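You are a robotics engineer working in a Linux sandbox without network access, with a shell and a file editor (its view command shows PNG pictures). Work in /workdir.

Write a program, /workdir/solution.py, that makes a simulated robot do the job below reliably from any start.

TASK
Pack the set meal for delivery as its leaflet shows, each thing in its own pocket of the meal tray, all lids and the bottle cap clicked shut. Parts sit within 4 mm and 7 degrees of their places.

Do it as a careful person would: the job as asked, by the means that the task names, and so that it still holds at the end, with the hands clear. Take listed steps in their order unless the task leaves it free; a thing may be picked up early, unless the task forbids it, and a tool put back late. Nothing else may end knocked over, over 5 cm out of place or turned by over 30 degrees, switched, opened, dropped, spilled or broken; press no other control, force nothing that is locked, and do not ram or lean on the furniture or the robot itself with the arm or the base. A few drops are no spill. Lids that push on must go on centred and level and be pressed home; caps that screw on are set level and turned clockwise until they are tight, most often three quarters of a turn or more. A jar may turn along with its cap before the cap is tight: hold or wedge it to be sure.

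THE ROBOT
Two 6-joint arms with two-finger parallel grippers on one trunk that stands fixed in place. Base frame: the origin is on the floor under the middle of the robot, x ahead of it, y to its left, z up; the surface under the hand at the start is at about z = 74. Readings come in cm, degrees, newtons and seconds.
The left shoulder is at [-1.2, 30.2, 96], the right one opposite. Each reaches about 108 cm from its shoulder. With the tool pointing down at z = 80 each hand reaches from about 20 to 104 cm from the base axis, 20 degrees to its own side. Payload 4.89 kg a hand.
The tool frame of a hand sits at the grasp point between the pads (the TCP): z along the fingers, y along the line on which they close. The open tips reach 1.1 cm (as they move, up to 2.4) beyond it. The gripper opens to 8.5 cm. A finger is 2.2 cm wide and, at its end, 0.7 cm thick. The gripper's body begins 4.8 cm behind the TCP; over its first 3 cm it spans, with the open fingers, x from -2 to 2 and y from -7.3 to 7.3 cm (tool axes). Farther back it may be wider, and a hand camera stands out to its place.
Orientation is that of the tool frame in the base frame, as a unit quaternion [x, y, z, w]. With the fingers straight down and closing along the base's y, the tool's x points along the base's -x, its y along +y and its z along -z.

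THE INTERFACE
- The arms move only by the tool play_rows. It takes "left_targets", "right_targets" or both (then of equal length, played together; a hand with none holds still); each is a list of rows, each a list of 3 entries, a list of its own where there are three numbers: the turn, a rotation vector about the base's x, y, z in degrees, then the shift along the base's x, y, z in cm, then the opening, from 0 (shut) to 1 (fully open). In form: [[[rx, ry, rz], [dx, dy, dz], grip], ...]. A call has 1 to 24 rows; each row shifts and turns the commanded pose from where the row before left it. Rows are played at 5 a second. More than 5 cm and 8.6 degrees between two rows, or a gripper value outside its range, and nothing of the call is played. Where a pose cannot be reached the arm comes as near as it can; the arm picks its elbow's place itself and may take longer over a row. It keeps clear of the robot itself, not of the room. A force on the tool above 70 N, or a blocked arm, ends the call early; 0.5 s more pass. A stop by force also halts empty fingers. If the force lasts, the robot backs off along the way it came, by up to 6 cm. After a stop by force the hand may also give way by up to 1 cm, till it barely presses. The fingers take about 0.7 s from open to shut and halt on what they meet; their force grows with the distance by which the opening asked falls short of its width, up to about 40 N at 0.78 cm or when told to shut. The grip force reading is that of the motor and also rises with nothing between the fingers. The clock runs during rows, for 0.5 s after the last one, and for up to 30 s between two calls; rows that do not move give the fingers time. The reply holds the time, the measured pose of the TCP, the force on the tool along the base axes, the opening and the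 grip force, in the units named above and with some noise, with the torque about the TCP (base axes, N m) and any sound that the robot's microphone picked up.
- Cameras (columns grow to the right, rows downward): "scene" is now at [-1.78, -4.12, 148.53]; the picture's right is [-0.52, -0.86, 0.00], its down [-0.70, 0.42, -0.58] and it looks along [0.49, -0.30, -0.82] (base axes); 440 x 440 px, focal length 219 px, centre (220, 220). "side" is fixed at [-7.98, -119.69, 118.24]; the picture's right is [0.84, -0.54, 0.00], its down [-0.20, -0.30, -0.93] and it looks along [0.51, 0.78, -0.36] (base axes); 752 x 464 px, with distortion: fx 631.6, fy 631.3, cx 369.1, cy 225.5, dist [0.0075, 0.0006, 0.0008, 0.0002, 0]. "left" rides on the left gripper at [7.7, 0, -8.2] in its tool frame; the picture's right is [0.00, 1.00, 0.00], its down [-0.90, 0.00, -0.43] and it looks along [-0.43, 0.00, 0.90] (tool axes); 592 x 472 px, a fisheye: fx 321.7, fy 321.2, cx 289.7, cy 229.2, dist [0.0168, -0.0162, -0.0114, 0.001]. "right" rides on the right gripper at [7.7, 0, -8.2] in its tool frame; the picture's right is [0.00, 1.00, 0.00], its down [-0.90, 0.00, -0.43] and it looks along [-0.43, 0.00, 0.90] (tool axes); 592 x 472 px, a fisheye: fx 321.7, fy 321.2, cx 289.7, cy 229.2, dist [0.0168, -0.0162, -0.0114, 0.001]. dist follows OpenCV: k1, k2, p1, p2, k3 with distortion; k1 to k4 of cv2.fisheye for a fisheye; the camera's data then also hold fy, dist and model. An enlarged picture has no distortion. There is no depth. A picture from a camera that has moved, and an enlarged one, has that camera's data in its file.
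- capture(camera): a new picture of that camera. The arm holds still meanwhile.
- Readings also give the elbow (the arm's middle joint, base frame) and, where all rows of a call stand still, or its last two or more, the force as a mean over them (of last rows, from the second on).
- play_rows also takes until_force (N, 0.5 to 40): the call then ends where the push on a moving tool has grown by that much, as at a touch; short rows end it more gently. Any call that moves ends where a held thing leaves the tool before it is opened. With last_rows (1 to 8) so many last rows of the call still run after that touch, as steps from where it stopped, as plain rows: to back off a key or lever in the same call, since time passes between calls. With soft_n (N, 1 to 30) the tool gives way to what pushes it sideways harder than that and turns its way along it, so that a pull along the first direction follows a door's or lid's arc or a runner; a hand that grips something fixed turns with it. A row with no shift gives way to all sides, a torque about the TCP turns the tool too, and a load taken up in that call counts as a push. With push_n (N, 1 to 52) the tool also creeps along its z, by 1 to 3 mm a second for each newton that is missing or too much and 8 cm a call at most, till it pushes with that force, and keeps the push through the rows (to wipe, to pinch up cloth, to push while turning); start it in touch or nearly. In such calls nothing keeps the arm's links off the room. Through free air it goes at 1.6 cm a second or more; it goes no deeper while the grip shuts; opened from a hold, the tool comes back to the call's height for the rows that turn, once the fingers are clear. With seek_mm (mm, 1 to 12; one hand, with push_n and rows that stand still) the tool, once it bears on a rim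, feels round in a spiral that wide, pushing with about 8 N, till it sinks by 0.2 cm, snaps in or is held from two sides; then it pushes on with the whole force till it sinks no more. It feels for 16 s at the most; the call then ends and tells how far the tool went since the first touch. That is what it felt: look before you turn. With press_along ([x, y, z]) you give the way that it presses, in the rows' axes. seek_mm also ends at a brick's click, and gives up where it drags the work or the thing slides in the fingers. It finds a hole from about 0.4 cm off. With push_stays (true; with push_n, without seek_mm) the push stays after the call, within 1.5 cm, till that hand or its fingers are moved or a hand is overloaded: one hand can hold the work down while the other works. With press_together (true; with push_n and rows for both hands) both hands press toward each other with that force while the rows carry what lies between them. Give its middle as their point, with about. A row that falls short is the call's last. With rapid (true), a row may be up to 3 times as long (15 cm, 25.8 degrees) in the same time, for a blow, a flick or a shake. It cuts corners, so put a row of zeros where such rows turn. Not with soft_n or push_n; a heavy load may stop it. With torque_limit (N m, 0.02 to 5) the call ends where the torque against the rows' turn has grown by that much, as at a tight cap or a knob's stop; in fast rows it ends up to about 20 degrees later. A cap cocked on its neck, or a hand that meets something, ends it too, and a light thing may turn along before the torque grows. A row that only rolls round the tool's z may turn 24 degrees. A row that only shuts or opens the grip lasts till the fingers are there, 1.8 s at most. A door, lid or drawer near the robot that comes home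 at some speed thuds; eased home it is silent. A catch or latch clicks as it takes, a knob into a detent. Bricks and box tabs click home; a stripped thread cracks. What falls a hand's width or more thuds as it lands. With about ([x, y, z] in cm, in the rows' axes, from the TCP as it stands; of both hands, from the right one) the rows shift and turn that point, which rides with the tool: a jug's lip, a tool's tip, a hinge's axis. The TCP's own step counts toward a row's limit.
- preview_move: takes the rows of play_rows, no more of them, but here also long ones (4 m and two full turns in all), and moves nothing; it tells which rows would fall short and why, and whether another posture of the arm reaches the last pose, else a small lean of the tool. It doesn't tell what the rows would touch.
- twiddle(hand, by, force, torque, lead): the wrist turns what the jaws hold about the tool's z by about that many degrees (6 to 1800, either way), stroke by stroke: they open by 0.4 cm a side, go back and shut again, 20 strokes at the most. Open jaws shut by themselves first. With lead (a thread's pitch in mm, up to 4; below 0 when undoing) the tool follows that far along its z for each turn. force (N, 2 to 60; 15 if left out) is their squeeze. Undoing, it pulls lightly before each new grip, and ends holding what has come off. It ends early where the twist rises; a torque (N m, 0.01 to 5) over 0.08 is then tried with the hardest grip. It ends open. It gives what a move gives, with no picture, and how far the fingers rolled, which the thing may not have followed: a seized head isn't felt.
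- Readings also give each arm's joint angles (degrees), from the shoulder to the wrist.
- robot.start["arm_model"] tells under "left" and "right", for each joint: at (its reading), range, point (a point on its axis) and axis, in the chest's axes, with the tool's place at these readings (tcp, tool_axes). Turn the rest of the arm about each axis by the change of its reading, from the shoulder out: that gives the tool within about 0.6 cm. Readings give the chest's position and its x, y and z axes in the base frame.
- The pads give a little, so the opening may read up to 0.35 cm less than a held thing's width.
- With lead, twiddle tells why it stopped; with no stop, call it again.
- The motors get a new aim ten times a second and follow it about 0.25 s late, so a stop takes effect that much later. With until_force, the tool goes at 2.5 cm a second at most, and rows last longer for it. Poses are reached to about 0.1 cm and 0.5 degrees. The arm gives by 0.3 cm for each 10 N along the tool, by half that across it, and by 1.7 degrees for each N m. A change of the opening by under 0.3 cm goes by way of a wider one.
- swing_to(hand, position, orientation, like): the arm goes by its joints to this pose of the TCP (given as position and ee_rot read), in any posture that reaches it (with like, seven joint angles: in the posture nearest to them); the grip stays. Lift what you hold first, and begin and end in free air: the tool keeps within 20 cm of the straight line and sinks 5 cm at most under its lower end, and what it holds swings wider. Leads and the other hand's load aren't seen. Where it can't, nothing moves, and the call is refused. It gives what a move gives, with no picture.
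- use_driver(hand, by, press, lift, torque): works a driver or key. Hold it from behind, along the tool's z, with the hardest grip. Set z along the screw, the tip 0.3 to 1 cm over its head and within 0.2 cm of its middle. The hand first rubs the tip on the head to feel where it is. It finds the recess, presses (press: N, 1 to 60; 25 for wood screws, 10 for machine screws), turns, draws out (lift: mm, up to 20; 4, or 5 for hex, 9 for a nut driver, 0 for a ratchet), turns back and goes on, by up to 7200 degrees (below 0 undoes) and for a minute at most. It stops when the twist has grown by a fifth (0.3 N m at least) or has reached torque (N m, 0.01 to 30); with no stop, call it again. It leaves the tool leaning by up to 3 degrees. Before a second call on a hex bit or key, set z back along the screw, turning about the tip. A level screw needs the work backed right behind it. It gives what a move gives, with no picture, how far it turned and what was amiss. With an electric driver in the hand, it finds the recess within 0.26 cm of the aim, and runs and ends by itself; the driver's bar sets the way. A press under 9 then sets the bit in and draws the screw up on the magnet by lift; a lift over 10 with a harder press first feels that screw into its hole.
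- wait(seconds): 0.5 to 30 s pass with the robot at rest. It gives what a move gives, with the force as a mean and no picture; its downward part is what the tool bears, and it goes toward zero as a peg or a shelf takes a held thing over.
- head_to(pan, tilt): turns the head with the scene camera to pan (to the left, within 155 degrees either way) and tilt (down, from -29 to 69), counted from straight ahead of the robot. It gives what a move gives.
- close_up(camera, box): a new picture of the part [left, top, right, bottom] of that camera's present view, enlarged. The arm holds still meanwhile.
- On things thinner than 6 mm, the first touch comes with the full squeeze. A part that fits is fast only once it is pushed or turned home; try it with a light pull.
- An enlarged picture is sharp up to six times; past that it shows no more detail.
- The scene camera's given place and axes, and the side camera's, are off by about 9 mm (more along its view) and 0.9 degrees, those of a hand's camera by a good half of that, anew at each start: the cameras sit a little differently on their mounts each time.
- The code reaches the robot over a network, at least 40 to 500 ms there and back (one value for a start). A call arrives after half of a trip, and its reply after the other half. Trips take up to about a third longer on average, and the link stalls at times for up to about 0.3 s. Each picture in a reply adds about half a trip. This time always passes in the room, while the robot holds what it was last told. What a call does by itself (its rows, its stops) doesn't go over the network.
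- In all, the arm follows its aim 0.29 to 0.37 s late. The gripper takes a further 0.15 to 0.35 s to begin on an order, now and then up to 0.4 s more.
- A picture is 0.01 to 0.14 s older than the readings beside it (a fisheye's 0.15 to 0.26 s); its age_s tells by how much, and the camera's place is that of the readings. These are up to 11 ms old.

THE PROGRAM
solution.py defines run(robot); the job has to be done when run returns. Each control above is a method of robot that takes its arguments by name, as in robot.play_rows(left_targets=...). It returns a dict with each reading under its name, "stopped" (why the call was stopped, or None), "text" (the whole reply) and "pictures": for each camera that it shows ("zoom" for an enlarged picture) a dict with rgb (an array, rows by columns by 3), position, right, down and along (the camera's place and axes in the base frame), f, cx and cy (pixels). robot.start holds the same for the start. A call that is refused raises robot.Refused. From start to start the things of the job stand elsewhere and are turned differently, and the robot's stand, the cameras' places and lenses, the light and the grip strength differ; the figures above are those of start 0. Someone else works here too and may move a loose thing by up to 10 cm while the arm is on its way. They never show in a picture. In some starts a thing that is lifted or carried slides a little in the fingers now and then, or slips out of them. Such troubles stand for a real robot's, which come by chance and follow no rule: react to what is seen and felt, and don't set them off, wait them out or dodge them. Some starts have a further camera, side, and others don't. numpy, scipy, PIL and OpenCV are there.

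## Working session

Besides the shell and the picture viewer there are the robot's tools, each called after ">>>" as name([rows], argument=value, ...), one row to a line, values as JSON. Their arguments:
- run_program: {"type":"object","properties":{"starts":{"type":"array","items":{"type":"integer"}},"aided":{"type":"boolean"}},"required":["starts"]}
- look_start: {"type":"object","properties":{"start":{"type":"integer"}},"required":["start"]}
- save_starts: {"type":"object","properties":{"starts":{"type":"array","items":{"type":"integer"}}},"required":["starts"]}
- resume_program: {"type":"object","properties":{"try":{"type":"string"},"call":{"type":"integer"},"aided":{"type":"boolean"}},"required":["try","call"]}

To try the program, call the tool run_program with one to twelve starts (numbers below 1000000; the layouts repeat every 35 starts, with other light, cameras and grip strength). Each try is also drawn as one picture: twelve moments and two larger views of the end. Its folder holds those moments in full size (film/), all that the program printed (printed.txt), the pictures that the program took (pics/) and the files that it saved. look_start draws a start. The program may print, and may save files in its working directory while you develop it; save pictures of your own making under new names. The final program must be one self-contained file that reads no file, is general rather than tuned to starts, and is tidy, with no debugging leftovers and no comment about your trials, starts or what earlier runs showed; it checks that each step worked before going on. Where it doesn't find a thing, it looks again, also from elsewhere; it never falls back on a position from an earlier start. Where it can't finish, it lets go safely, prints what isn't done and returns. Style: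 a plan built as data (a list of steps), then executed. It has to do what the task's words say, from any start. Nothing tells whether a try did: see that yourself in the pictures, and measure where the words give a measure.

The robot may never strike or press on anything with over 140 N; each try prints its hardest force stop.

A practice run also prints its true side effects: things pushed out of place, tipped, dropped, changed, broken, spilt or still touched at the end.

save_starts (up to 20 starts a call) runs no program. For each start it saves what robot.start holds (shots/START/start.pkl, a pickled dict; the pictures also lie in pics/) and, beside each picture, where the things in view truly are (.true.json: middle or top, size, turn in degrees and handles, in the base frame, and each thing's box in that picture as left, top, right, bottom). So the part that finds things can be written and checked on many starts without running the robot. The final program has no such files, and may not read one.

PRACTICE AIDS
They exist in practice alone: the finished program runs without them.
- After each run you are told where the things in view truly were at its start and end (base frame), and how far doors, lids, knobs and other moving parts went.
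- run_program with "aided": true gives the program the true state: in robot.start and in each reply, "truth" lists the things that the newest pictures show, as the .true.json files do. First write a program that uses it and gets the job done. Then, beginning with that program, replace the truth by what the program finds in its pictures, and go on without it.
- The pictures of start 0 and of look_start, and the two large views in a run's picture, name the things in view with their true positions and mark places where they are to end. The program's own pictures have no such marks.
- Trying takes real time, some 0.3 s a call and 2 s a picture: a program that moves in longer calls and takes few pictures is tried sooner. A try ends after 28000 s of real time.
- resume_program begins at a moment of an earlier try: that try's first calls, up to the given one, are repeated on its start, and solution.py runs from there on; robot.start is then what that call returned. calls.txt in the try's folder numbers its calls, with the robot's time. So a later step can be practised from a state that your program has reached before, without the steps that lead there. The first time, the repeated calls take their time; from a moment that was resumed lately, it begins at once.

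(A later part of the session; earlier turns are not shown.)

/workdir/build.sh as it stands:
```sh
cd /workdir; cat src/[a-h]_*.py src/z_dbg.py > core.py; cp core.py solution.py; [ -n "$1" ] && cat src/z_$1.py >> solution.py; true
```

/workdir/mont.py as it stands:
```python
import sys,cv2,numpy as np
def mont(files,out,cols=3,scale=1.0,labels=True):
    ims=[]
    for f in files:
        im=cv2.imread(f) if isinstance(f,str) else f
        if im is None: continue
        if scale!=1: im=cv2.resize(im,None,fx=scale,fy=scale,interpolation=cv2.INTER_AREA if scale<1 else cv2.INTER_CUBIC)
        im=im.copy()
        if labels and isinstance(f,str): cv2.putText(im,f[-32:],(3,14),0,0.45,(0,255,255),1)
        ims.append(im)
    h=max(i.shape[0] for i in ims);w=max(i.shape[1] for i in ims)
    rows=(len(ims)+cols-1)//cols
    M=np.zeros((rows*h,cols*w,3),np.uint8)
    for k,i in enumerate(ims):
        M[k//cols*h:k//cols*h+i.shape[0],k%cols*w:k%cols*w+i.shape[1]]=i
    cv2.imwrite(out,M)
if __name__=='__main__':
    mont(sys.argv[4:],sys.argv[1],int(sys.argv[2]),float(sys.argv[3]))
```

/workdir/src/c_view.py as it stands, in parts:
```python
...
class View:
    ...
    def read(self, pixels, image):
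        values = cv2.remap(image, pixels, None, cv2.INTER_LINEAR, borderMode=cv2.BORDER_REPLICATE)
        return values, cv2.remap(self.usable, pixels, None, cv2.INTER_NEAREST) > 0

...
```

View /workdir/m31.png

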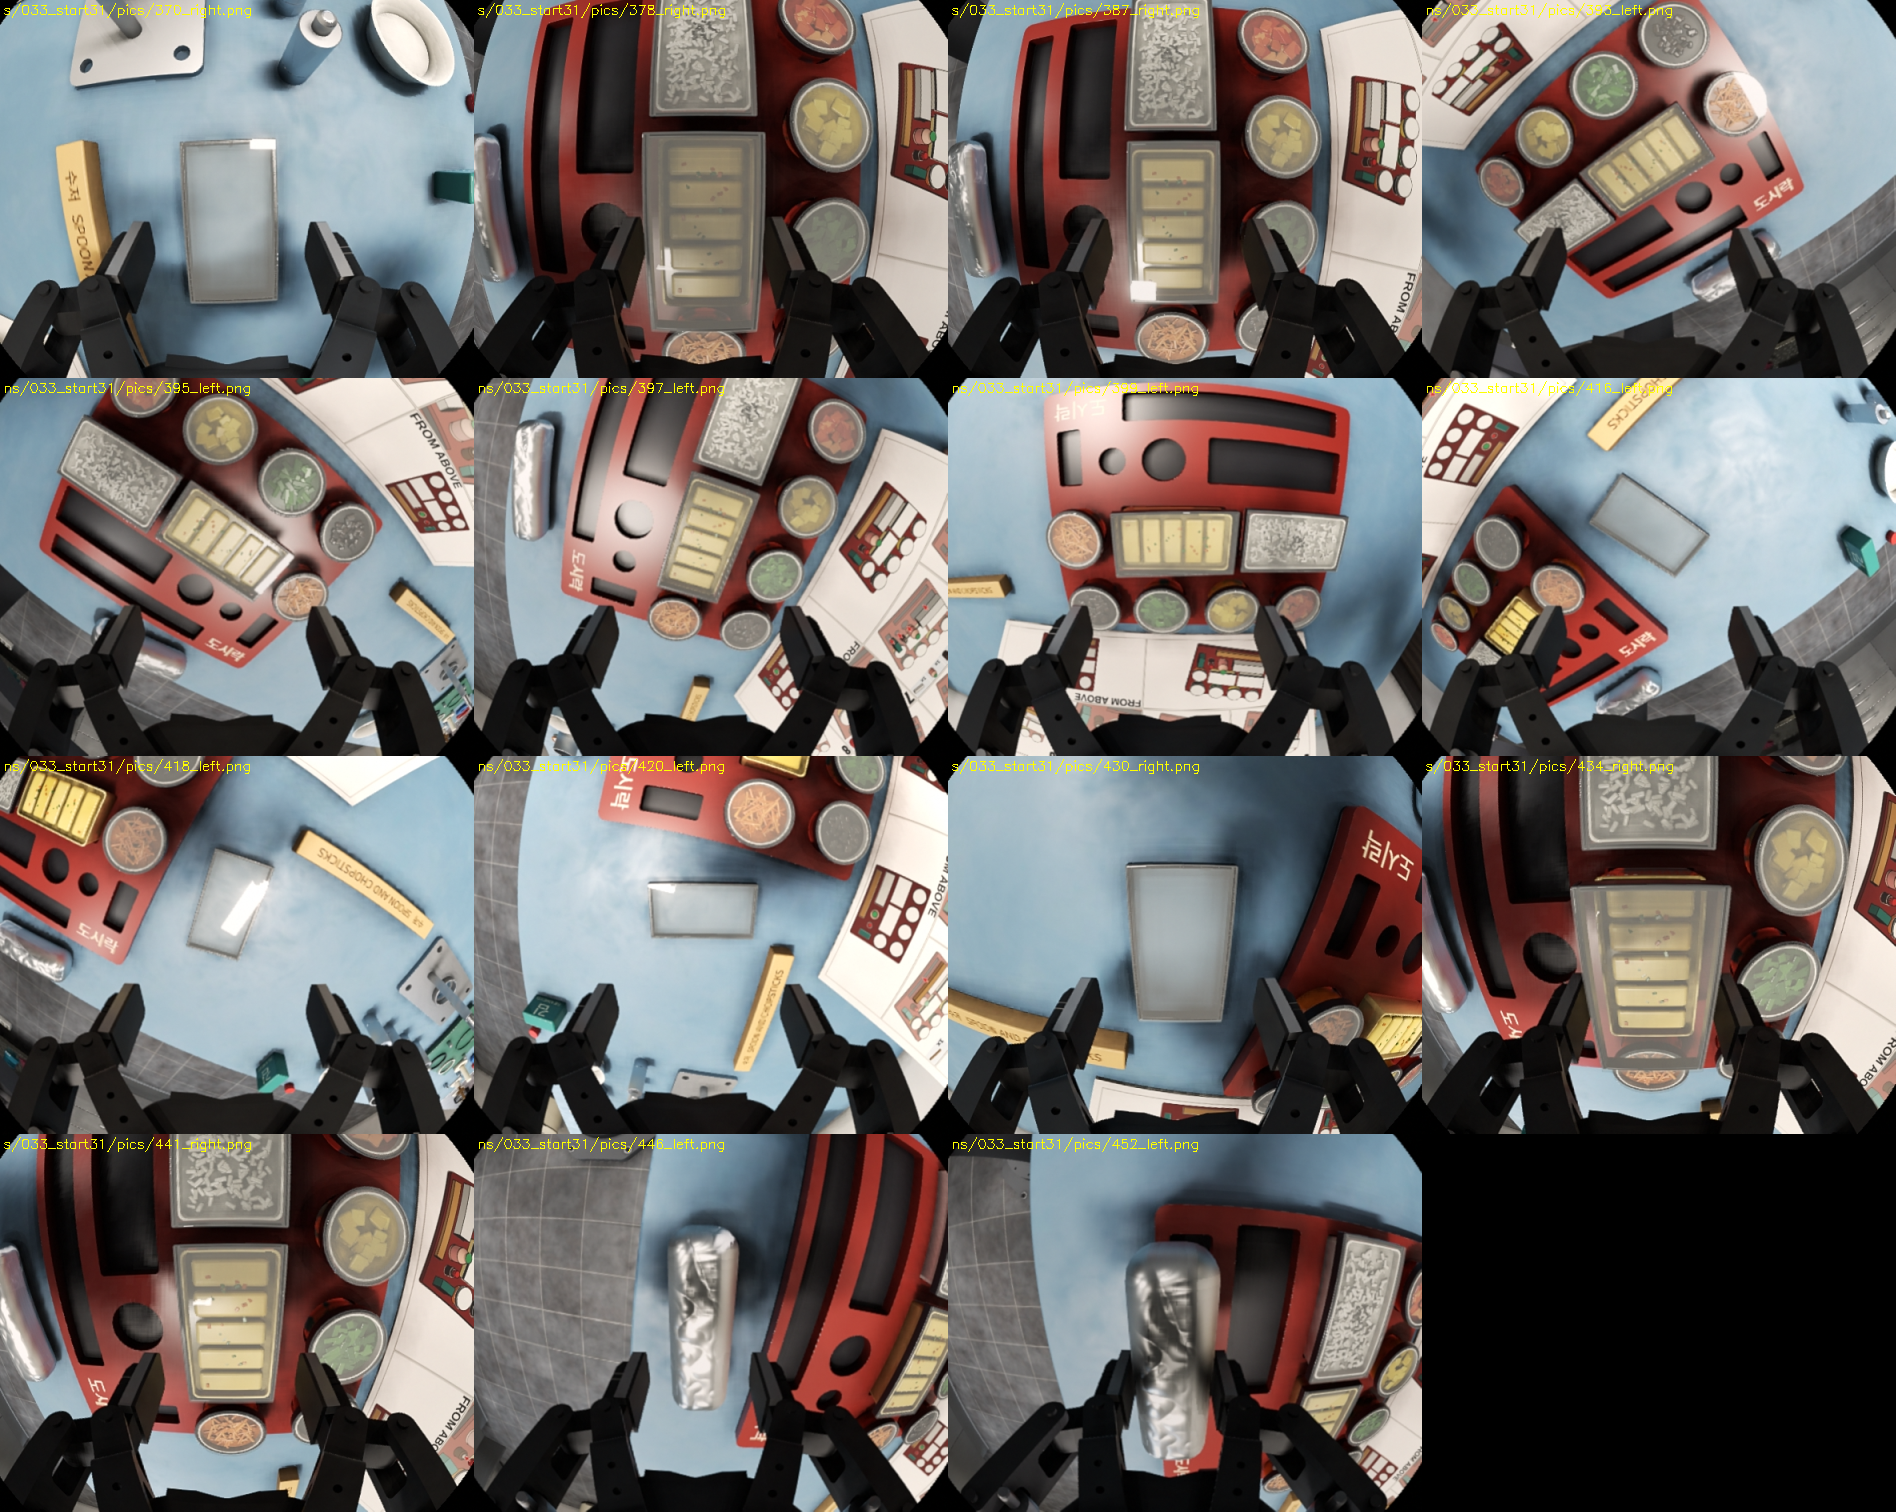

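```bash
cd /workdir && cp -r src old/src_033 && sh build.sh && cat src/g_plan.py && cat src/d_find2.py
```

```text
# ---------------------------------------------------------------- choosing grasps and ways

HIGH = TABLE + 30.0  # the TCP's height for looking round and for waiting
LEANS = (0, 8, -8, 15, -15, 22, -22, 30, 40, 48)
RELEASE_GAP = 0.25  # between each pad and the thing when it is let go
PLACE_RISE = 4.0
NEIGHBOURHOOD = 16.0  # what stands this near to a thing may be in the way of getting at it
CRUISE = TABLE + 10.7  # on long ways an empty hand stays above the tallest loose thing, wherever that stands


@dataclass
class Grasp:
    arm: Arm
    thing: Thing
    pose: Pose  # of the tool, in the thing's frame
    span: float
    opening: float
    cost: float

    @property
    def rise(self):
        return look_rise(self.thing.kind)


def look_rise(kind):
    """How far above its grasp the hand stops to measure a thing."""
    return max(kind.height - kind.hold + 2.0, 4.0, 0.3 * kind.length)


def grasp_pose(kind, turn, lean, along):
    """The tool's pose in a thing's frame, with the pads centred on its axis or `along` from its middle."""
    pose, tip = Pose.of((0, 0, 0), turn, lean), tip_reach(kind.span(turn))
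    pad = pose.carry(box_points((-1.1, 0, tip - 3.7), (1.1, 0, tip), 0.1))
    heights = pad[:, 2] - pad[:, 2].min() + kind.hold
    touching = (heights >= kind.widest[0]) & (heights <= kind.widest[1])
    return pose.shifted(lift3((along, 0) - pad[touching, :2].mean(0), kind.hold - pad[:, 2].min()))


def symmetries(thing):
    """The thing's pose in each of the turns that leave it the same."""
    return [replace(thing, yaw=thing.yaw + turn).pose for turn in range(0, 360, 180 if thing.kind.width else 10)]


def stance_costs(room, arm, poses, opening, rise, roomy):
    """How awkward it is to bring the hand straight down into each of these poses; infinite where it cannot be done."""
    poses = Pose.stack(poses)
    (low, roll), (high, _) = (arm.posture(poses.raised(z))[:2] for z in (0, rise))
    spare, costs = np.minimum(low, high), np.full(len(low), np.inf)
    able = (spare > 0.15) & (np.abs(roll) < 169)
    if able.any():
        gap = room.clearance(arm, poses[able], opening)
        costs[able] = (np.where(gap > -0.1, 5 * np.maximum(1 - gap / roomy, 0) ** 2, np.inf)
                       + 0.4 * np.maximum(2.0 - spare[able], 0) + 0.002 * np.abs(roll[able]))
    return costs + sum(10 * (pose.apart(poses) < 15) for pose in arm.shunned)


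def best_release(room, arm, load, seat):
    """The best pose in which to set a load on a seat, and its cost."""
    seats, tool = symmetries(seat), load.pose.inverse()
    costs = stance_costs(room.without(seat), arm, [pose @ tool for pose in seats], load.span + 2 * RELEASE_GAP,
                         PLACE_RISE, 0.9 if seat.foot == TABLE else 0.25)
    return seats[costs.argmin()], costs.min()


def grasp_shapes(kind, rough):
    """The (turn, lean, along, cost) of grasps, the plainest first; rough ones will do for moving a thing nearer."""
    reach = kind.length / 2 - 1.6
    turns = {0: 0.0, 90: 2.5} if kind.stubby else {0: 0.0}
    alongs = [0.0] if kind.length < 7 else [0.0, -0.3 * reach, 0.3 * reach]
    if rough and kind.width:
        turns |= {sign * skew: 0.15 * skew for skew in (12, 24, 36) for sign in (-1, 1)}
        alongs += [share * reach for share in (-1, -0.65, 0.65, 1)]
    shapes = [(turn, lean, along, cost + (0.06 if lean > 0 else -0.09) * lean + 0.5 * abs(along))
              for turn, cost in turns.items() for lean in LEANS for along in alongs if rough or lean <= 30]
    return sorted(shapes, key=lambda shape: shape[3])


def best_grasp(room, arms, thing, seat=None):
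    """The best grasp of a thing that also lets the same hand set it on the seat, if one is given."""
    best, kind, room = None, thing.kind, room.without(thing)
    for turn, lean, along, plainness in grasp_shapes(kind, seat is None):
        if best and best.cost < plainness + 0.5:
            break
        pose, span, skew = grasp_pose(kind, turn, lean, along), kind.span(turn), np.radians(abs(wrap(turn, 90)))
        across = span / np.cos(skew) + 3.0 * np.tan(skew)
        picks = [stand @ pose for stand in symmetries(thing)]
        for arm in arms:
            if seat and not arm.calibrated:
                continue
            cost = plainness + 0.01 * length(thing.xy - arm.base[:2]) + (0 if arm.calibrated else 3)
            options = []
            for gap, extra in ((0.7, 0.0), (0.4, 0.8)) if arm.calibrated else ((1.2, 0.0),):
                opening = min(across + 2 * gap, FULL_OPENING)
                costs = stance_costs(room, arm, picks, opening, look_rise(kind), 0.9) + extra
                if opening > across + 0.7:
                    options.append((costs.min(), opening, costs.argmin()))
            pick_cost, opening, index = min(options, default=(np.inf, 0, 0))
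            cost += pick_cost
            if seat and cost < np.inf:
                cost += best_release(room, arm, Load(kind, pose.inverse(), span), seat)[1]
            if cost < (best.cost if best else np.inf):
                best = Grasp(arm, thing, thing.pose.inverse() @ picks[index], span, opening, cost)
    return best


def best_slide(room, arms, thing):
    """How to draw a flat thing over the table till it can be gripped: an arm, its pose on top, and the shift."""
    room, kind, presses = room.without(thing), thing.kind, []
    alongs = (0, -0.33, 0.33) if kind.width else (0,)
    for yaw, lean, along in product(range(0, 360, 10), (30, 42, 54), alongs):
        pose = Pose.of((0, 0, 0), yaw, lean)
        spot = thing.xy + along * kind.length * heading(thing.yaw) + 0.2 * kind.narrow * heading(yaw)
        presses.append(pose.shifted(lift3(spot, thing.top) - pose.carry(fingertips(0)[0])))
    shifts = lift3(Grid(np.zeros(2), 14, 2.0).xy.reshape(-1, 2), 0.0) if kind.height < 4 else []
    for shift in sorted(shifts, key=length):
        way = np.outer((0, 0.25, 0.5, 0.75, 1), shift)
        if room.distance(thing.hull() + way[1:, None]).min() < 0.8:
            continue
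        for arm in arms:
            costs = sum(stance_costs(room, arm, [pose.shifted(step) for pose in presses], 0.0, 2.5, 0.9)
                        for step in way[::2])
            if costs.min() < np.inf and best_grasp(room, arms, replace(thing, xy=thing.xy + 0.85 * shift[:2])):
                return arm, presses[costs.argmin()], shift
    return None


def rescue_options(kind, pose, turn):
    """Ways to grip a thing that leans or lies: the thing's pose, the tool's, and how awkward that is."""
    span = kind.span(turn)
    tips, floor = fingertips(span), pose.carry(kind.corners())[:, 2].min() + 0.1
    if pose.axes[2, 2] > -0.7:
        spins = turn3("z", range(0, 360, 180 if kind.width else 10))
    else:  # what stands on its head is gripped as if it lay, so that it gets a quarter turn
        spins = [turn3("z", yaw) @ turn3("y", 90) @ turn3("z", spin) for yaw in range(0, 360, 20) for spin in (0, 180)]
    for lean in (0, 15, -15, 30, -30) + (52, 60, 68) * bool(kind.sides):
        held = grasp_pose(kind, turn, lean, 0.0)
        for spin, rise in product(spins, (0.0, 0.25, 0.5) + (1.0,) * (kind.height > 3)):
            stand = turned_about(kind.middle, pose, spin)
            tool = (stand @ held).raised(rise)
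            roll, lack = abs(tool.axes[2, 1]), floor - tool.carry(tips)[:, 2].min()
            if roll > 0.57 or not -42 < tool.lean < 64:
                continue
            if kind.sides and lack > 0 and abs(tool.lean) > 10:
                tool = tool.shifted(tool.axes[:, 0] * np.clip(lack / tool.axes[2, 0], -1, 1))
            spare = tool.carry(tips)[:, 2].min() - floor
            if spare - roll * (span / 2 + 1.2) > -0.25 * kind.narrow:
                lowest = min(spare, (stand.inverse() @ tool).carry(tips)[:, 2].min(), 0)
                slant = 0.02 * abs(lean) + 0.03 * abs(tool.lean) + 4.8 * roll
                yield stand, tool, slant + 6 * (rise / kind.height + lowest ** 2)


def rescue_grasp(room, arms, kind, pose):
    """The best grasp for standing a fallen thing up: an arm, the tool's pose, the load and the opening; or None."""
    best = (np.inf, None)
    for turn in (0, 90) if kind.stubby else (0,):
        span, options = kind.span(turn), list(rescue_options(kind, pose, turn))
        for arm, (gap, extra) in product([arm for arm in arms if arm.calibrated and options], ((0.9, 0.0), (0.5, 1.0))):
            stands, tools, costs = zip(*options)
            total = stance_costs(room, arm, tools, span + 2 * gap, 5.0, 0.25) + costs + extra
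            at = total.argmin()
            if total[at] < best[0]:
                best = (total[at], (arm, tools[at], Load(kind, tools[at].inverse() @ stands[at], span), span + 2 * gap))
    return best[1]


def as_it_rests(kind, pose):
    """A kind and a pose by which a thing that lies, or stands on its head, can be moved without being turned over."""
    if abs(pose.axes[2, 2]) > 0.7:
        return kind, turned_about(kind.middle, pose, turn3("x", 180 * (pose.axes[2, 2] < 0)))
    high = kind.narrow
    lying = replace(kind, length=kind.height, width=kind.length, height=high,
                    hold=0.2 * high, widest=(0.3 * high, 0.7 * high))
    return lying, Pose(pose.carry(kind.middle) - lying.middle, turn3("z", bearing(pose.axes[:2, 2])))


def stopovers(room, arm, load, origin, seat):
    """The load as it can be left at free places on the table, those on the way from origin to seat first."""
    kind = load.kind
    spots = room.grid.xy[::2, ::2][room.depth[::2, ::2] > 5]
    spots = spots[room.distance(lift3(spots, TABLE + 0.5)) > kind.narrow / 2 + 2.5]
    for xy in spots[np.argsort(1.2 * length(spots - origin) + length(spots - seat.xy))][:500]:
        for yaw in range(0, 180, 30 if kind.width else 180):
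            stop = Thing(kind, xy, float(yaw), TABLE)
            rim = stop.hull()
            if room.distance(rim).min() > 2.5 and room.depth[room.grid.index(rim[:, :2])].min() > 3:
                stand, cost = best_release(room, arm, load, stop)
                if cost < 2.0:
                    yield replace(stop, yaw=float(bearing(stand.axes[:2, 0])))


def route(room, arm, goal):
    """Poses that lead over all that is on the way to the goal. A load goes slowly, low, and over the table."""
    start, load = arm.pose, arm.load
    far = length(goal.place[:2] - start.place[:2])
    bows, swerves = ((0, 0.1, -0.1, 0.2, -0.2, 0.33, -0.33), (0, 0.12, -0.12)) if load else ((0, 0.15, -0.15), (0,))
    ways = arm.arcs(goal, 2.0 if load else 3.5, min(far, 50) * np.array(list(product(bows, swerves))))
    if load:
        ramps = [end.place[2] - 0.7 * length(ways.place[..., :2] - end.place[:2]) for end in (start, goal)]
        heights = np.maximum(*ramps)
    else:
        heights = max(start.place[2], goal.place[2], CRUISE * (far > 10))
    for _ in range(3):
        passing = room.passing_heights(arm, arm.within_reach(ways.at_height(heights)))
        heights = np.maximum(heights, ndimage.maximum_filter1d(passing, 3))
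    ways = arm.within_reach(ways.at_height(ndimage.grey_closing(heights, (1, 4), mode="nearest")))
    heights, tolls = ways.place[..., 2], 1.0
    if load:
        xy = ways.place[..., :2]
        tolls = (1 + 0.6 * (heights - heights.min()) + np.clip(3 - room.tray.gap(xy), 0, 3)
                 + 3 * np.clip(5 - room.depth[room.grid.index(xy)], 0, 8))
    steps = length(np.diff(ways.place, axis=1, prepend=ways.place[:, :1]))
    way = ways[(steps * tolls).sum(1).argmin()]
    up, down = ([arm.within_reach(end.at_height(z)) for z in np.arange(end.place[2] + 2, top - 1, 2 if load else 4)]
                for end, top in ((start, way.place[0, 2]), (goal, way.place[-1, 2])))
    return up + list(way) + down[::-1] + [goal]


# ---------------------------------------------------------------- things that have fallen

FALL_RADIUS = 13.0
LEAST_SURENESS = 0.6
ON_ITS_SIDE = turn3("x", 90)


def turned_about(point, pose, turn):
    """The pose after a turn about a point, both given in its own frame."""
    return pose @ Pose(point - turn @ point, turn)


class Block:
    """Layers one above another: what several views agree on in the space over a part of the table."""
    RISE = 0.3

    def __init__(self, views, centre, half):
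        self.grid = Grid(centre, half, 0.25)
        layers = [Layer(views, self.grid, TABLE + self.RISE * k) for k in range(42)]
        self.edges = np.array([cv2.GaussianBlur(layer.edges, (0, 0), 0.7) for layer in layers])
        self.colours = np.array([layer.colours for layer in layers])
        self.seen = np.array([layer.seen for layer in layers])

    def index(self, poses, points):
        points = poses.place[:, None] + points @ poses.axes.swapaxes(1, 2)
        levels = np.round((points[..., 2] - TABLE) / self.RISE).astype(int)
        return np.clip(levels, 0, len(self.seen) - 1), *self.grid.index(points[..., :2])

    def matcher(self, kind, lying):
        """A function that tells how well a thing's faces, or its sides, fit in each of many poses (0 to 1)."""
        parts = []
        for face in kind.sides if lying else kind.faces:
            def own(flat, face=face):
                return lift3(flat, face.out) @ ON_ITS_SIDE + (0, 0, face.z) if lying else lift3(flat, face.z)

            rim, normals = outline(face.length, face.width, step=(face.length + face.width) / 14)
            margin = 0.25 * (face.width or face.length)
            coloured = colour_match(self.colours, face.colour) * self.seen
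            parts.append((face, coloured, own(rim), own(rim + normals @ turn2(90)) - own(rim),
                          own(0.6 * rim[::2]), own((rim + margin * normals)[1::2])))

        def match(poses):
            score = 1.0
            for face, coloured, rim, tangents, core, halo in parts:
                double = -heading(2 * bearing(tangents @ poses.axes.swapaxes(1, 2)))
                crisp = np.maximum((self.edges[self.index(poses, rim)] * double).sum(2).mean(1), 0)
                inner, outer = (coloured[self.index(poses, points)].mean(1) for points in (core, halo))
                blob = np.maximum(inner - 0.5 * face.apart * outer, 0.03)
                score *= crisp if kind.see_through else crisp ** face.crisp * blob ** (1 - face.crisp)
            return score ** (1 / len(parts))
        return match


def possible(kind, poses, known):
    """For each pose, whether a thing could rest so: not steeply high up, not inside another, not as a known one."""
    middle, upness = poses.place + poses.axes @ kind.middle, np.abs(poses.axes[..., 2, 2])
    lowest = (poses.place[..., 2, None] + poses.axes[..., 2, :] @ kind.corners()[::2].T).min(-1) - TABLE
    free = (lowest > -0.6) & np.where(upness < 0.4, bool(kind.sides), (upness > 0.82) | (lowest < TRAY_TOP + 0.6))
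    underside = middle[..., 2] - min(kind.height, kind.narrow) / 2
    for thing in known:
        free &= (thing.gap(middle[..., :2]) > -0.4) | (underside > thing.top - 1.0)
        if thing.kind is kind:
            free &= length(poses.place - thing.pose.place) > 1.5
    return free


def guess_poses(block, kind, lying, known):
    """The likeliest poses of a thing that may lean any way and rest at any height, with their matches, best first."""
    random, match = np.random.default_rng(0), block.matcher(kind, lying)
    rest, middle = (ON_ITS_SIDE, kind.middle) if lying else (np.eye(3), np.array([0, 0, kind.faces[0].z]))
    lowest = TABLE + (kind.narrow / 2 if lying else middle[2]) - 0.3
    steepest = 0.83 if kind.see_through else 0.4 if lying and kind.slender else 0.7
    tipping = np.degrees(np.arcsin(np.minimum(4.5 / np.array([kind.narrow, kind.length]), steepest)))
    tipping[0] *= not kind.rounded
    low = np.r_[block.grid.centre - FALL_RADIUS, lowest, -180, -tipping[::-1]]
    high = np.r_[block.grid.centre + FALL_RADIUS, lowest + 5.5, 180, tipping[::-1]]

    def poses_of(x):
        axes = Rotation.from_euler("ZYX", x[:, 3:], degrees=True).as_matrix() @ rest
        return Pose(x[:, :3] - axes @ middle, axes)

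    def scores_of(x):
        poses = poses_of(x)
        return match(poses) * possible(kind, poses, known)

    def best_of(x):
        x = np.clip(x, low, high)
        return x[np.arange(len(x)), scores_of(x.reshape(-1, 6)).reshape(len(x), -1).argmax(1)]

    guesses = np.vstack([best_of(random.uniform(low, high, (20, 1500, 6))) for _ in range(20)])
    scale = np.r_[0.8, 0.8, 0.8, 60 / kind.length, tipping[::-1] / 3]
    for spread in np.geomspace(1.0, 0.12, 10):
        jitter = random.normal(size=(len(guesses), 60, 6)) * spread * scale
        jitter[:, 0] = 0
        guesses = best_of(guesses[:, None] + jitter)
    scores, found = scores_of(guesses), []
    for _ in range(16):
        best = scores.argmax()
        found.append((poses_of(guesses)[best], scores[best]))
        scores[length(guesses[:, :3] - guesses[best, :3]) < 0.7] = -1
    return found


def polish(views, kind, pose):
    """Lays a thing's rings onto the edges in all views, letting it shift and lean any way; returns pose and fit."""
    pivot = pose.carry(np.array([0, 0, kind.faces[0].z]))
    shifts = 0.4 * np.eye(6)[:3]
    turns = np.hstack([np.zeros((3, 3)), pose.axes.T])[[not kind.rounded, True, kind.width > 0]]
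    for freedoms in (shifts,) if pose.axes[2, 2] > 0.8 else (2 * shifts, 12 * turns, shifts):
        pose, _ = fit_thing(views, kind, pose, freedoms, pivot, scopes=(1.0,))
    for _ in range(2):
        pose, fit = fit_thing(views, kind, pose, np.vstack([shifts, 5 * turns]), pivot, scopes=())
    return pose, fit


def find_fallen(views, kind, centre, known):
    """The likeliest pose of a thing that has fallen about this place, and how sure that is (1 for a clear sight)."""
    block = Block(views, centre, FALL_RADIUS + kind.length / 2)
    known = [thing for thing in known if thing.gap(centre) < 1.5 * FALL_RADIUS]
    guesses, fits = guess_poses(block, kind, False, known), []
    lying = guess_poses(block, kind, True, known)[:3] if kind.sides else []
    if not kind.slender:
        guesses += [(turned_about(kind.middle, pose, turn), match)
                    for pose, match in lying for turn in turn3("y", range(0, 360, 45))]
    for guess, match in guesses:
        pose, fit = polish(views, kind, guess)
        slope = wrap(np.degrees(np.arccos(pose.axes[2, 2].clip(-1, 1))), 90)
        if kind.rounded and any(thing.gap(pose.place[:2]) < 0 for thing in known):
            fit *= 0.6  # its soft outline is easily mimicked by what lies below
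        if possible(kind, pose, known):
            fits.append((fit * match * np.exp(-(slope / (14 * kind.length)) ** 2), fit, pose))
    _, fit, pose = max(fits, key=lambda fit: fit[0], default=(0, 0, None))
    tag_fallen(kind, len(views), centre, known, sorted(fits, key=lambda f: -f[0]), *(lying[0] if lying else (None, 0)))  #dbg
    if kind.slender and fit / CLEAR_FIT < lying[0][1] / CLEAR_MATCH:
        return lying[0][0], lying[0][1] / CLEAR_MATCH
    if pose and shows_hollow(views, kind, pose):
        pose = turned_about(kind.middle, pose, turn3("x", 180))
    return pose, fit / CLEAR_FIT
```

>>> run_program(starts=[33,32], aided=true)

```text
start 33: the program ran to its end; ended at 689 s after 387 calls; force stops 0; side effects: none; picture: runs/034_start33/film.png
truly, at the start (base frame, cm): meal tray middle [53.6, -55.9, 74.8], turned 0.0 degrees; kimchi cup middle [43.9, -25.6, 75.9], turned -94.0 degrees; pickled radish cup middle [34.2, -34.4, 75.9], turned 9.0 degrees; spinach cup middle [76.7, -25.3, 75.9], turned 164.0 degrees; braised bean cup middle [44.7, -34.1, 75.9], turned 4.0 degrees; carrot salad cup middle [35.6, -20.1, 75.9], turned -118.0 degrees; rice tub middle [54.8, -79.8, 75.9], turned -76.0 degrees; rolled omelette tub middle [47.8, -93.4, 75.9], turned -71.0 degrees; foil rice roll middle [38.7, -84.0, 75.9], turned -94.0 degrees; yoghurt drink middle [62.1, -11.9, 77.7], turned -92.0 degrees; soy sauce bottle middle [66.7, -34.3, 76.5], turned -20.0 degrees; seaweed packet middle [34.9, -96.1, 76.2], turned -88.0 degrees; cutlery box middle [77.2, -83.4, 75.1], turned -146.0 degrees; round lid middle [72.4, -17.0, 74.5], turned -164.0 degrees; round lid middle [54.5, -24.0, 74.5], turned -19.0 degrees; round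 lid middle [58.3, -33.6, 74.5], turned -112.0 degrees
truly, at the end (base frame, cm): meal tray middle [53.7, -55.9, 74.8], turned 0.0 degrees; kimchi cup middle [42.9, -46.8, 76.3], turned -124.0 degrees; pickled radish cup middle [50.2, -47.0, 76.3], turned -1.0 degrees; spinach cup middle [57.2, -47.0, 76.3], turned 113.0 degrees; braised bean cup middle [64.6, -47.0, 76.3], turned -6.0 degrees; carrot salad cup middle [65.4, -54.6, 76.3], turned -158.0 degrees; rice tub middle [44.6, -54.6, 76.3], turned 0.0 degrees; rolled omelette tub middle [56.3, -54.5, 76.3], turned 0.0 degrees; foil rice roll middle [46.1, -61.4, 76.3], turned 0.0 degrees; yoghurt drink middle [57.2, -61.4, 78.1], turned -141.0 degrees; soy sauce bottle middle [61.9, -61.3, 76.9], turned -39.0 degrees; seaweed packet middle [66.1, -62.0, 76.6], turned -180.0 degrees; cutlery box middle [50.6, -66.4, 75.5], turned 180.0 degrees; round lid middle [65.4, -54.6, 77.9], turned 164.0 degrees; round lid middle [50.2, -47.0, 77.9], turned -51.0 degrees; round lid middle [57.2, -47.0, 77.9], turned -121.0 degrees
cup lid onto carrot: the cup lid was not standing where it had been
The meal is packed.
real 850 s cpu 36 s, 82 pictures, 305 calls troubles 1

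start 32: the program ran to its end; ended at 964 s after 416 calls; force stops 0; side effects: none; picture: runs/034_start32/film.png
truly, at the start (base frame, cm): meal tray middle [68.0, -8.2, 74.8], turned -45.0 degrees; kimchi cup middle [43.4, 8.3, 75.9], turned -52.0 degrees; pickled radish cup middle [42.0, -2.4, 75.9], turned -98.0 degrees; spinach cup middle [46.9, 15.9, 75.9], turned -39.0 degrees; braised bean cup middle [49.2, 2.5, 75.9], turned -44.0 degrees; carrot salad cup middle [34.6, 5.2, 75.9], turned -134.0 degrees; rice tub middle [86.2, -22.6, 75.9], turned -45.0 degrees; rolled omelette tub middle [90.0, -40.5, 75.9], turned -43.0 degrees; foil rice roll middle [74.5, -34.8, 75.9], turned -55.0 degrees; yoghurt drink middle [64.2, 27.1, 77.7], turned 125.0 degrees; soy sauce bottle middle [46.3, 27.6, 76.5], turned -99.0 degrees; seaweed packet middle [85.7, -51.7, 76.2], turned 140.0 degrees; cutlery box middle [103.4, -24.1, 75.1], turned 165.0 degrees; round lid middle [55.9, 8.6, 74.5], turned -46.0 degrees; round lid middle [61.9, 14.2, 74.5], turned -30.0 degrees; round lid middle [55.4, 24.7, 74.5], turned -35.0 degrees
truly, at the end (base frame, cm): meal tray middle [68.1, -8.2, 74.8], turned -45.0 degrees; kimchi cup middle [67.0, 5.8, 76.3], turned -47.0 degrees; pickled radish cup middle [72.1, 0.7, 76.3], turned -93.0 degrees; spinach cup middle [77.1, -4.5, 76.3], turned -64.0 degrees; braised bean cup middle [82.2, -9.4, 76.3], turned -58.0 degrees; carrot salad cup middle [77.4, -15.5, 76.3], turned -158.0 degrees; rice tub middle [62.7, -0.8, 76.3], turned -45.0 degrees; rolled omelette tub middle [71.0, -9.0, 76.3], turned -45.0 degrees; foil rice roll middle [59.2, -6.9, 76.3], turned -45.0 degrees; yoghurt drink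 middle [66.7, -14.6, 78.1], turned 120.0 degrees; soy sauce bottle middle [70.0, -17.8, 76.9], turned -136.0 degrees; seaweed packet middle [72.6, -21.3, 76.6], turned 134.0 degrees; cutlery box middle [58.7, -13.5, 75.5], turned -45.0 degrees; round lid middle [77.1, -4.5, 77.9], turned -70.0 degrees; round lid middle [82.2, -9.4, 77.9], turned -21.0 degrees; round lid middle [72.1, 0.7, 77.9], turned -60.0 degrees
radish into its pocket: the radish was not standing where it had been
The meal is packed.
real 1231 s cpu 39 s, 87 pictures, 329 calls troubles 1
```

```bash
cd /workdir && cp final.py solution.py; for s in 33 32; do echo "#### $s"; sed -n '/== tub lid/,/== roll/p' runs/034_start$s/log.txt | cut -c1-190 | head -70; done
```

```text
#### 33
== tub lid onto rice  right lean 0 turn 0 [0.   0.   2.06] cost 1.02 t 447.9
  pick #56 [ 69.32 -95.96] [0.09 0.11] -1.9 fit 0.52 
  gripped 5.86 5.88 [-0.2   0.22  0.03] [ 0.04 -0.01  0.02]
  held #57 [-0.01  0.1  -0.   -0.   -0.    0.02] 0.41 slid [ 0.02  0.11 -0.07 -0.    0.14  0.01] 0.46 w 5.86 
  below #57 [ 44.73 -54.47] [0.12 0.04] -0.07 fit 0.54 | truth [ 0.07 -0.13] -0.1 tilt 0 z 74.4
  tray [ 0.06 -0.02] -0.17 1.0 144
  hover [-0.01  0.05  1.16] yaw -0.24 F [ 0.7  0.2 -1.1] T [0.01, 0.0, 0.04] clicks 5
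  lowered [ 0.06 -0.03  0.63] yaw -0.35 F [0.9 0.5 0.3] T [0.02, 0.01, -0.03] clicks 5
  held #58 [-0.06  0.05 -0.   -0.   -0.    0.62] 0.24 slid [ 0.04  0.01 -0.08  0.    2.31 -0.18] 0.47 w 5.86 SLID
  below #58 [ 44.65 -54.47] [-0.01  0.03] 0.12 fit 0.47 | truth [ 0.05 -0.13] -0.1 tilt 0 z 74.4
  tray [0.02 0.  ] 0.05 1.0 138
  hover [0.04 0.03 1.12] yaw -0.07 F [-0.5  1.1 -0.7] T [0.06, 0.02, -0.01] clicks 5
     > 485.2 stopped in row 7 (right hand): touch ['heard: snap']
  lowered [-0.06 -0.02  0.06] yaw -0.07 F [0.2 0.2 1. ] T [-0.01, -0.01, 0.02] clicks 6
  placed #59 [ 44.62 -54.51] [-0.07 -0.  ] -0.02 fit 0.43 
== tub lid onto omelette  right lean 8 turn 0 [0.13 0.   2.2 ] cost 1.37 t 488.3
  pick #60 [ 46.44 -76.76] [-0.04  0.06] 0.34 fit 0.44 
  gripped 5.86 5.88 [-0.18  0.11  0.  ] [ 0.02 -0.03  0.01]
  held #61 [ 0.12  0.1   0.02 -0.01 -0.    0.09] 0.46 slid [ 0.23  0.09 -0.04 -0.01 -0.32  0.06] 0.49 w 5.86 
  below #61 [ 56.31 -54.39] [0.02 0.1 ] 0.31 fit 0.51 | truth [ 0.09 -0.11] -0.4 tilt 0 z 74.4
  tray [ 0.01 -0.01] -0.07 1.0 241
  hover [ 0.04 -0.04  1.08] yaw -0.14 F [0.7 0.2 0.1] T [0.0, 0.0, -0.01] clicks 6
  lowered [-0.02 -0.13  0.79] yaw -0.14 F [2.  0.3 0.4] T [-0.02, -0.03, -0.04] clicks 6
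  held #62 [ 0.02  0.01  0.   -0.01  0.    0.05] 0.36 slid [ 0.17  0.01 -0.07  0.02 -0.21 -0.16] 0.43 w 5.86 SLID
  below #62 [ 56.34 -54.39] [0.05 0.11] 0.23 fit 0.55 | truth [ 0.06 -0.11] -0.2 tilt 0 z 74.4
  tray [-0.01 -0.01] 0.01 0.99 236
  hover [ 0.02 -0.01  1.15] yaw -0.03 F [ 0.4  0.6 -0.8] T [-0.03, -0.02, -0.01] clicks 6
     > 517.9 stopped in row 7 (right hand): touch ['heard: snap']
  lowered [-0.01  0.04 -0.02] yaw -0.13 F [-0.3 -0.1  0.3] T [-0.03, -0.04, -0.01] clicks 7
  placed #63 [ 55.85 -54.39] [-0.44  0.12] 0.28 fit 0.47 
== roll into its pocket  right lean 0 turn -180 [0.   0.   3.75] cost 0.79 t 521.0
#### 32
== tub lid onto rice  right lean 0 turn -180 [0.   0.   2.06] cost 1.01 t 649.9
  pick #60 [ 81.58 -29.52] [-0.05 -0.08] -0.49 fit 0.45 
  gripped 5.87 5.88 [-0.27 -0.18 -0.05] [-0.    0.07 -0.04]
  held #61 [-0.    0.16  0.   -0.    0.   -0.22] 0.43 slid [ 0.03  0.16 -0.05  0.    0.55 -0.15] 0.47 w 5.87 
  below #61 [62.83 -0.75] [-0.04  0.04] 0.02 fit 0.49 | truth [-0.13 -0.05] -0.1 tilt 0 z 74.4
  tray [ 0.01 -0.02] -0.15 0.91 133
  hover [-0.1   0.03  1.05] yaw 0.05 F [-0.5  0.5 -0.3] T [0.02, 0.02, 0.0] clicks 5
  lowered [-0.09  0.01  0.76] yaw 0.05 F [-1.   0.3  2.5] T [0.0, -0.07, -0.03] clicks 5
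  held #62 [-0.02 -0.    0.    0.   -0.    0.22] 0.34 slid [ 0.02 -0.03 -0.09  0.    0.39  0.08] 0.43 w 5.87 SLID
  below #62 [62.84 -0.75] [-0.06  0.05] 0.17 fit 0.45 | truth [-0.14 -0.05] -0.1 tilt 0 z 74.4
  tray [ 0.02 -0.01] 0.03 0.82 129
  hover [-0.02 -0.04  1.06] yaw -0.18 F [-0.4  0.  -0.4] T [-0.03, 0.01, 0.01] clicks 5
     > 690.7 stopped in row 7 (right hand): touch ['heard: snap']
  lowered [0.05 0.1  0.08] yaw -0.03 F [1.7 0.5 0.8] T [0.01, 0.06, 0.01] clicks 6
  placed #63 [62.89 -0.74] [-0.03  0.07] 0.11 fit 0.36 
== tub lid onto omelette  right lean 0 turn -180 [0.   0.   2.06] cost 1.12 t 694.4
  pick #64 [ 95.28 -33.68] [-0.09  0.01] -0.22 fit 0.44 
  gripped 5.88 5.88 [-0.13 -0.01  0.06] [ 0.09  0.1  -0.08]
  held #65 [-0.05  0.12 -0.    0.    0.   -0.13] 0.35 slid [ 0.03  0.1  -0.04  0.01  1.71 -0.53] 0.45 w 5.88 SLID
  below #65 [71.2  -9.09] [ 0.08 -0.07] 0.07 fit 0.53 | truth [-0.2  -0.01] -0.1 tilt 0 z 74.4
  tray [-0.04 -0.04] -0.01 0.9 193
  hover [ 0.02 -0.02  1.06] yaw 0.28 F [ 0.1  0.9 -1.4] T [-0.03, 0.0, -0.01] clicks 6
  lowered [ 0.03 -0.02  0.85] yaw 0.28 F [-1.7 -0.3 -0.1] T [-0.02, 0.0, 0.01] clicks 6
  held #66 [-0.04  0.01  0.    0.    0.    0.16] 0.42 slid [-0.02  0.02 -0.05  0.01  0.24  0.21] 0.44 w 5.88 
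  below #66 [71.2  -9.05] [ 0.12 -0.  ] 0.15 fit 0.37 | truth [-0.2  -0.05] -0.1 tilt 0 z 74.4
  tray [0.01 0.04] 0.01 0.89 187
  hover [-0.01  0.03  1.12] yaw 0.05 F [ 0.3 -0.4  0.3] T [0.02, 0.02, -0.01] clicks 6
     > 730.2 stopped in row 7 (right hand): touch ['heard: snap']
  lowered [-0.02  0.09  0.01] yaw 0.05 F [-0.1  0.3  1. ] T [0.07, 0.06, -0.01] clicks 7
  placed #67 [71.16 -8.97] [0.07 0.04] 0.03 fit 0.37 
== roll into its pocket  right lean 0 turn -180 [0.   0.   3.75] cost 1.05 t 733.8
```

```bash
cd /workdir && cat > t_tl.py <<'EOF'
import glob,re,collections
for kind in ('tub lid','cutlery','roll','rice','omelette','cup lid','cap'):
    C=collections.Counter(); per={}
    for f in sorted(glob.glob('runs/0[123]*/log.txt')):
        if int(f[5:8])<14: continue
        for blk in re.split(r'\n(?===)',open(f).read()):
            if blk.startswith('== '+kind+' ') and 'hover' in blk:
                n=blk.count('  hover'); C[n]+=1; per.setdefault(f[5:-8],[]).append(n)
    print(kind,sorted(C.items()))
    if kind=='tub lid': print(' '.join(f'{k}:{"".join(map(str,v))}' for k,v in per.items()).replace('_start','/'))
EOF
python t_tl.py; ls runs/*/shots.pkl | wc -l; cat sh.py; cat src/f_room.py
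```

```text
tub lid [(1, 85), (2, 25), (3, 5), (4, 10)]
014/11:11 014/16:12 014/19:11 014/4:11 014/9:11 015/0:11 015/1:12 015/16:11 015/17:141 015/2:11 015/9:11 016/38:22 016/40:1 016/41:11 016/42:11 016/47:21 018/10:1 018/13:11 018/14:11 018/15:32 018/18:11 018/19:11 019/45:231 019/80:11 020/115:1 020/73:141 020/74:241 020/76:12 020/77:11 020/78:441 021/113:32 021/150:31 022/106:11 022/107:11 022/110:12 022/114:12 022/116:1 022/117:141 024/180:141 024/185:21 024/186:11 024/187:11 024/191:11 024/194:21 025/177:11 025/183:11 025/190:22 025/192:31 028/21:11 028/22:41 028/56:11 028/57:21 028/58:12 028/59:11 029/213:21 029/219:21 029/90:4241 029/91:11 034/32:22 034/33:22
cutlery [(1, 53), (2, 5), (3, 2)]
roll [(1, 56), (2, 5), (3, 1)]
rice [(1, 61)]
omelette [(1, 61), (2, 2), (3, 1)]
cup lid [(1, 283)]
cap [(1, 55), (2, 2), (3, 7), (4, 15)]
74
"""load shots of a run; helpers"""
import pickle, numpy as np, cv2, sys
from core import *
def load(run):
    return pickle.load(open(f'runs/{run}/shots.pkl','rb'))
def mk(s, mount=None, cast=None):
    pic=dict(s['pic']); pic['rgb']=cv2.imdecode(s['jpg'],1)
    return View({'pictures':{s['hand']:pic}}, s['hand'], Pose(s['place'],s['axes']), s['width'], s['mount'] if mount is None else mount, s['cast'] if cast is None else cast)
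def thing(d): return Thing(KINDS[d['kind']], d['xy'], d['yaw'], d['foot'], d['score'])
def crop(v, pts, size=420, pad=14, draw=(), box=None):
    px=v.project(pts); lo=px.min(0)-pad; hi=px.max(0)+pad
    lo=np.maximum(lo,0); hi=np.minimum(hi,[591,471])
    if box is not None: lo,hi=np.array(box[:2],float),np.array(box[2:],float)
    if np.isscalar(size): size=(size,size)
    k=min(size[0]/(hi-lo)[0], size[1]/(hi-lo)[1]); c=(lo+hi)/2
    M=np.array([[k,0,size[0]/2-k*c[0]],[0,k,size[1]/2-k*c[1]]])
    im=cv2.warpAffine(np.ascontiguousarray(v.picture['rgb']),M,tuple(size),flags=cv2.INTER_CUBIC)
    for p,col in draw:
        for q in v.project(p)*k+M[:,2]:
            if np.all(np.abs(q)<5000): cv2.circle(im,tuple(np.round(q*16).astype(int)),14,col,-1,cv2.LINE_AA,4)
    return im
def ringpts(kind,pose,step=0.4):
    return np.vstack([pose.carry(lift3(outline(r.length,r.width,r.corner,step)[0],r.z)) for r in kind.rings])
def sheet(ims,cols,path,labels=None):
    for i,im in enumerate(ims):
        if labels: cv2.putText(im,str(labels[i]),(4,14),0,0.45,(255,255,0),1)
    while len(ims)%cols: ims.append(np.zeros_like(ims[0]))
    cv2.imwrite(path,np.vstack([np.hstack(ims[i:i+cols]) for i in range(0,len(ims),cols)])[...,::-1])


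# ---------------------------------------------------------------- the table and what stands on it

WORK_RADIUS = 60.0  # the meal's things are looked for within this distance of the tray
ROLLING_RANGE = 36.0  # how far a fallen thing may get
TALLEST = 26.0  # what cannot be seen through is taken to be this tall
PASS_ASIDE, PASS_ABOVE = 2.3, 1.2  # the gaps kept on the way
SAG = 1.3  # how much lower a load may hang than it was gripped


def convex_depth(cells):
    """Signed distance, in cells, from the border of their convex hull; positive inside."""
    hull = np.zeros(cells.shape, np.uint8)
    cv2.fillConvexPoly(hull, cv2.convexHull(np.argwhere(cells)[:, ::-1].astype(np.int32)), 1)
    return ndimage.distance_transform_edt(hull) - ndimage.distance_transform_edt(1 - hull)


class Room:
    """The tray, the meal's things, the table's outline, and the heights of all that does not belong to the meal."""

    def __init__(self, tray):
        self.tray, self.loose, self.done, self.ignored = tray, [], [], []
        self.grid = Grid(tray.xy.copy(), 76.0, 1.0)
        self.depth = -tray.gap(self.grid.xy)
        self.set_heights(np.where(self.depth > -4, 0.0, TALLEST))

    def seat(self, step):
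        """The thing of this step as it sits when packed."""
        kind, foot = KINDS[step.kind], TABLE + POCKET_FLOOR
        if step.onto:
            foot += KINDS[step.onto].height - kind.sink
        return Thing(kind, *self.tray.pocket(step.onto or step.kind), foot)

    def steps_for(self, kind):
        """The steps still to do with things of this kind, those that can be done now first."""
        steps = [step for step in PLAN if step.kind == kind.name and step not in self.done]
        return sorted(steps, key=lambda step: bool(step.onto) and Step(step.onto) not in self.done)

    @property
    def packed(self):
        return [self.seat(step) for step in self.done]

    def without(self, thing):
        """The same room, less whatever stands just where this thing does."""
        room = copy(self)
        room.ignored = self.ignored + [thing.xy]
        return room

    def set_heights(self, heights):
        """Specks among the heights may be shadows: they are passed over on the way, but forbid no grasp."""
        self.heights = heights
        real = ndimage.binary_dilation(heights > 3, iterations=2) | ndimage.binary_opening(heights, np.ones((4, 4)))
        solid = (np.arange(TALLEST + 14)[:, None, None] <= heights) & (heights > 0) & real
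        self.distances = ndimage.distance_transform_edt(~solid) - ndimage.distance_transform_edt(solid) + solid - 0.5

    def add(self, things):
        """Notes loose things. What was taken for something foreign, just where one is clearly seen, is that thing."""
        self.loose += things
        own = np.zeros(self.heights.shape, bool)
        for thing in things:
            own |= (thing.score > CLEAR_MATCH) & (thing.gap(self.grid.xy) < 3) & (self.heights < thing.kind.height + 4)
        self.set_heights(np.where(own, 0, self.heights))

    def trace_table(self, views):
        """Finds how far inside the table's edge each cell lies."""
        bare = ndimage.binary_opening(bare_share(views, self.grid, 0.45) > 0.3, np.ones((2, 2)))
        labels, _ = ndimage.label(ndimage.binary_dilation(bare, iterations=2))
        table = bare & np.isin(labels, labels[bare & (self.tray.gap(self.grid.xy) < 8)])
        for thing in [self.tray] + self.loose:
            table |= thing.gap(self.grid.xy) < 0
        self.depth = convex_depth(table)

    def carve(self, views, bases):
        """Space is free where a view looks through it at the bare table, the tray or one of the meal's things."""
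        free = np.zeros((int(TALLEST), self.grid.size, self.grid.size), bool)
        for view in views:
            clear = bare_table(view)
            for thing in [self.tray] + self.loose + self.packed:
                clear |= view.silhouette(thing.hull(1.0))
            clear = cv2.erode(clear.astype(np.uint8), np.ones((5, 5)))
            for z, level in enumerate(free, 1):
                values, seen = view.read(view.plane(self.grid, TABLE + z)[0], clear)
                level |= seen & (values > 0)
        heights = np.cumprod(~free, 0).sum(0) * (self.depth > 3)
        near = self.depth > -12
        for base in bases:
            near |= length(self.grid.xy - base[:2]) < 50
        self.set_heights(np.where(convex_depth(near) > 0, heights, TALLEST))

    def strays(self, views, kind, centre):
        """The places about a point where one of a thing's colours shows on what was free table, the likeliest first."""
        grid = Grid(centre, ROLLING_RANGE, 0.5)
        for view, thing in product(views, self.solids):
            view.usable[view.silhouette(thing.hull(0.5))] = 0
        layer = Layer(views, grid, TABLE + 1.2)
        free = ((self.heights == 0) & (self.depth > 3))[self.grid.index(grid.xy)] & layer.seen
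        match = np.max([colour_match(layer.colours, face.colour) for face in kind.sides[:1] or kind.faces], 0) * free
        match = ndimage.gaussian_filter(match, 0.25 * kind.narrow / grid.cell)
        peaks = (match == ndimage.maximum_filter(match, 31)) & (match > 0.3)
        return list(grid.xy[peaks][np.argsort(-match[peaks])])

    @property
    def solids(self):
        return [thing for thing in [self.tray] + self.loose + self.packed
                if all(length(thing.xy - xy) > 0.01 for xy in self.ignored)]

    def distance(self, points):
        """How far points are from everything but the table's top."""
        cells = np.moveaxis((points - lift3(self.grid.xy[0, 0], TABLE))[..., ::-1], -1, 0)
        distance = ndimage.map_coordinates(self.distances, cells, order=1, mode="nearest")
        for thing in self.solids:
            aside, above = thing.gap(points[..., :2]), points[..., 2] - thing.top
            gap = np.where((aside > 0) & (above > 0), np.hypot(aside, above), np.maximum(aside, above))
            distance = np.minimum(distance, gap)
        return distance

    def clearance(self, arm, poses, opening, load=None):
        """For each tool pose, the least gap left by the hand, the arm and the load."""
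        points, radii = arm.body(poses, opening, load)
        over_table = points[..., 2] - TABLE + np.where(radii > 0, 0.0, 1.0)
        return (np.minimum(self.distance(points), over_table) - radii).min(-1)

    def passing_heights(self, arm, poses):
        """For each tool pose, the least height at which the hand, the arm and the load pass over everything."""
        points, radii = arm.body(poses, max(arm.opening, arm.width), arm.load)
        skyline, rise = TABLE + self.heights.astype(np.float32), -np.inf
        for thing in self.solids:
            skyline = np.maximum(skyline, (thing.gap(self.grid.xy) < 0.4) * np.float32(thing.top))
        if arm.load:
            skyline[skyline > TABLE] += SAG
        for radius in np.unique(radii):
            reach, part = radius + PASS_ASIDE, points[..., radii == radius, :]
            widened = cv2.dilate(skyline, (length(Grid(np.zeros(2), reach, 1.0).xy) <= reach).astype(np.uint8))
            rise = np.maximum(rise, (widened[self.grid.index(part[..., :2])] + radius - part[..., 2]).max(-1))
        return poses.place[..., 2] + rise + PASS_ABOVE
```

```bash
cd /workdir && ls runs/033_start34/pics/*.png | sed 's/.*\///; s/.png//; s/_left/L/; s/_right/R/' | head -30 | tr '\n' ' '; python mont.py m34b.png 3 1 $(for n in 396 399 409 411 413 415; do ls runs/033_start34/pics/${n}_*.png; done)
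```

```text
000L 000R 000_scene 000_side 007R 010R 012R 016R 019R 026L 029L 031L 035L 038L 041L 043L 047L 050L 052L 056L 064L 071L 078R 084R 093R 098L 105L 112L 118R 125R 
```

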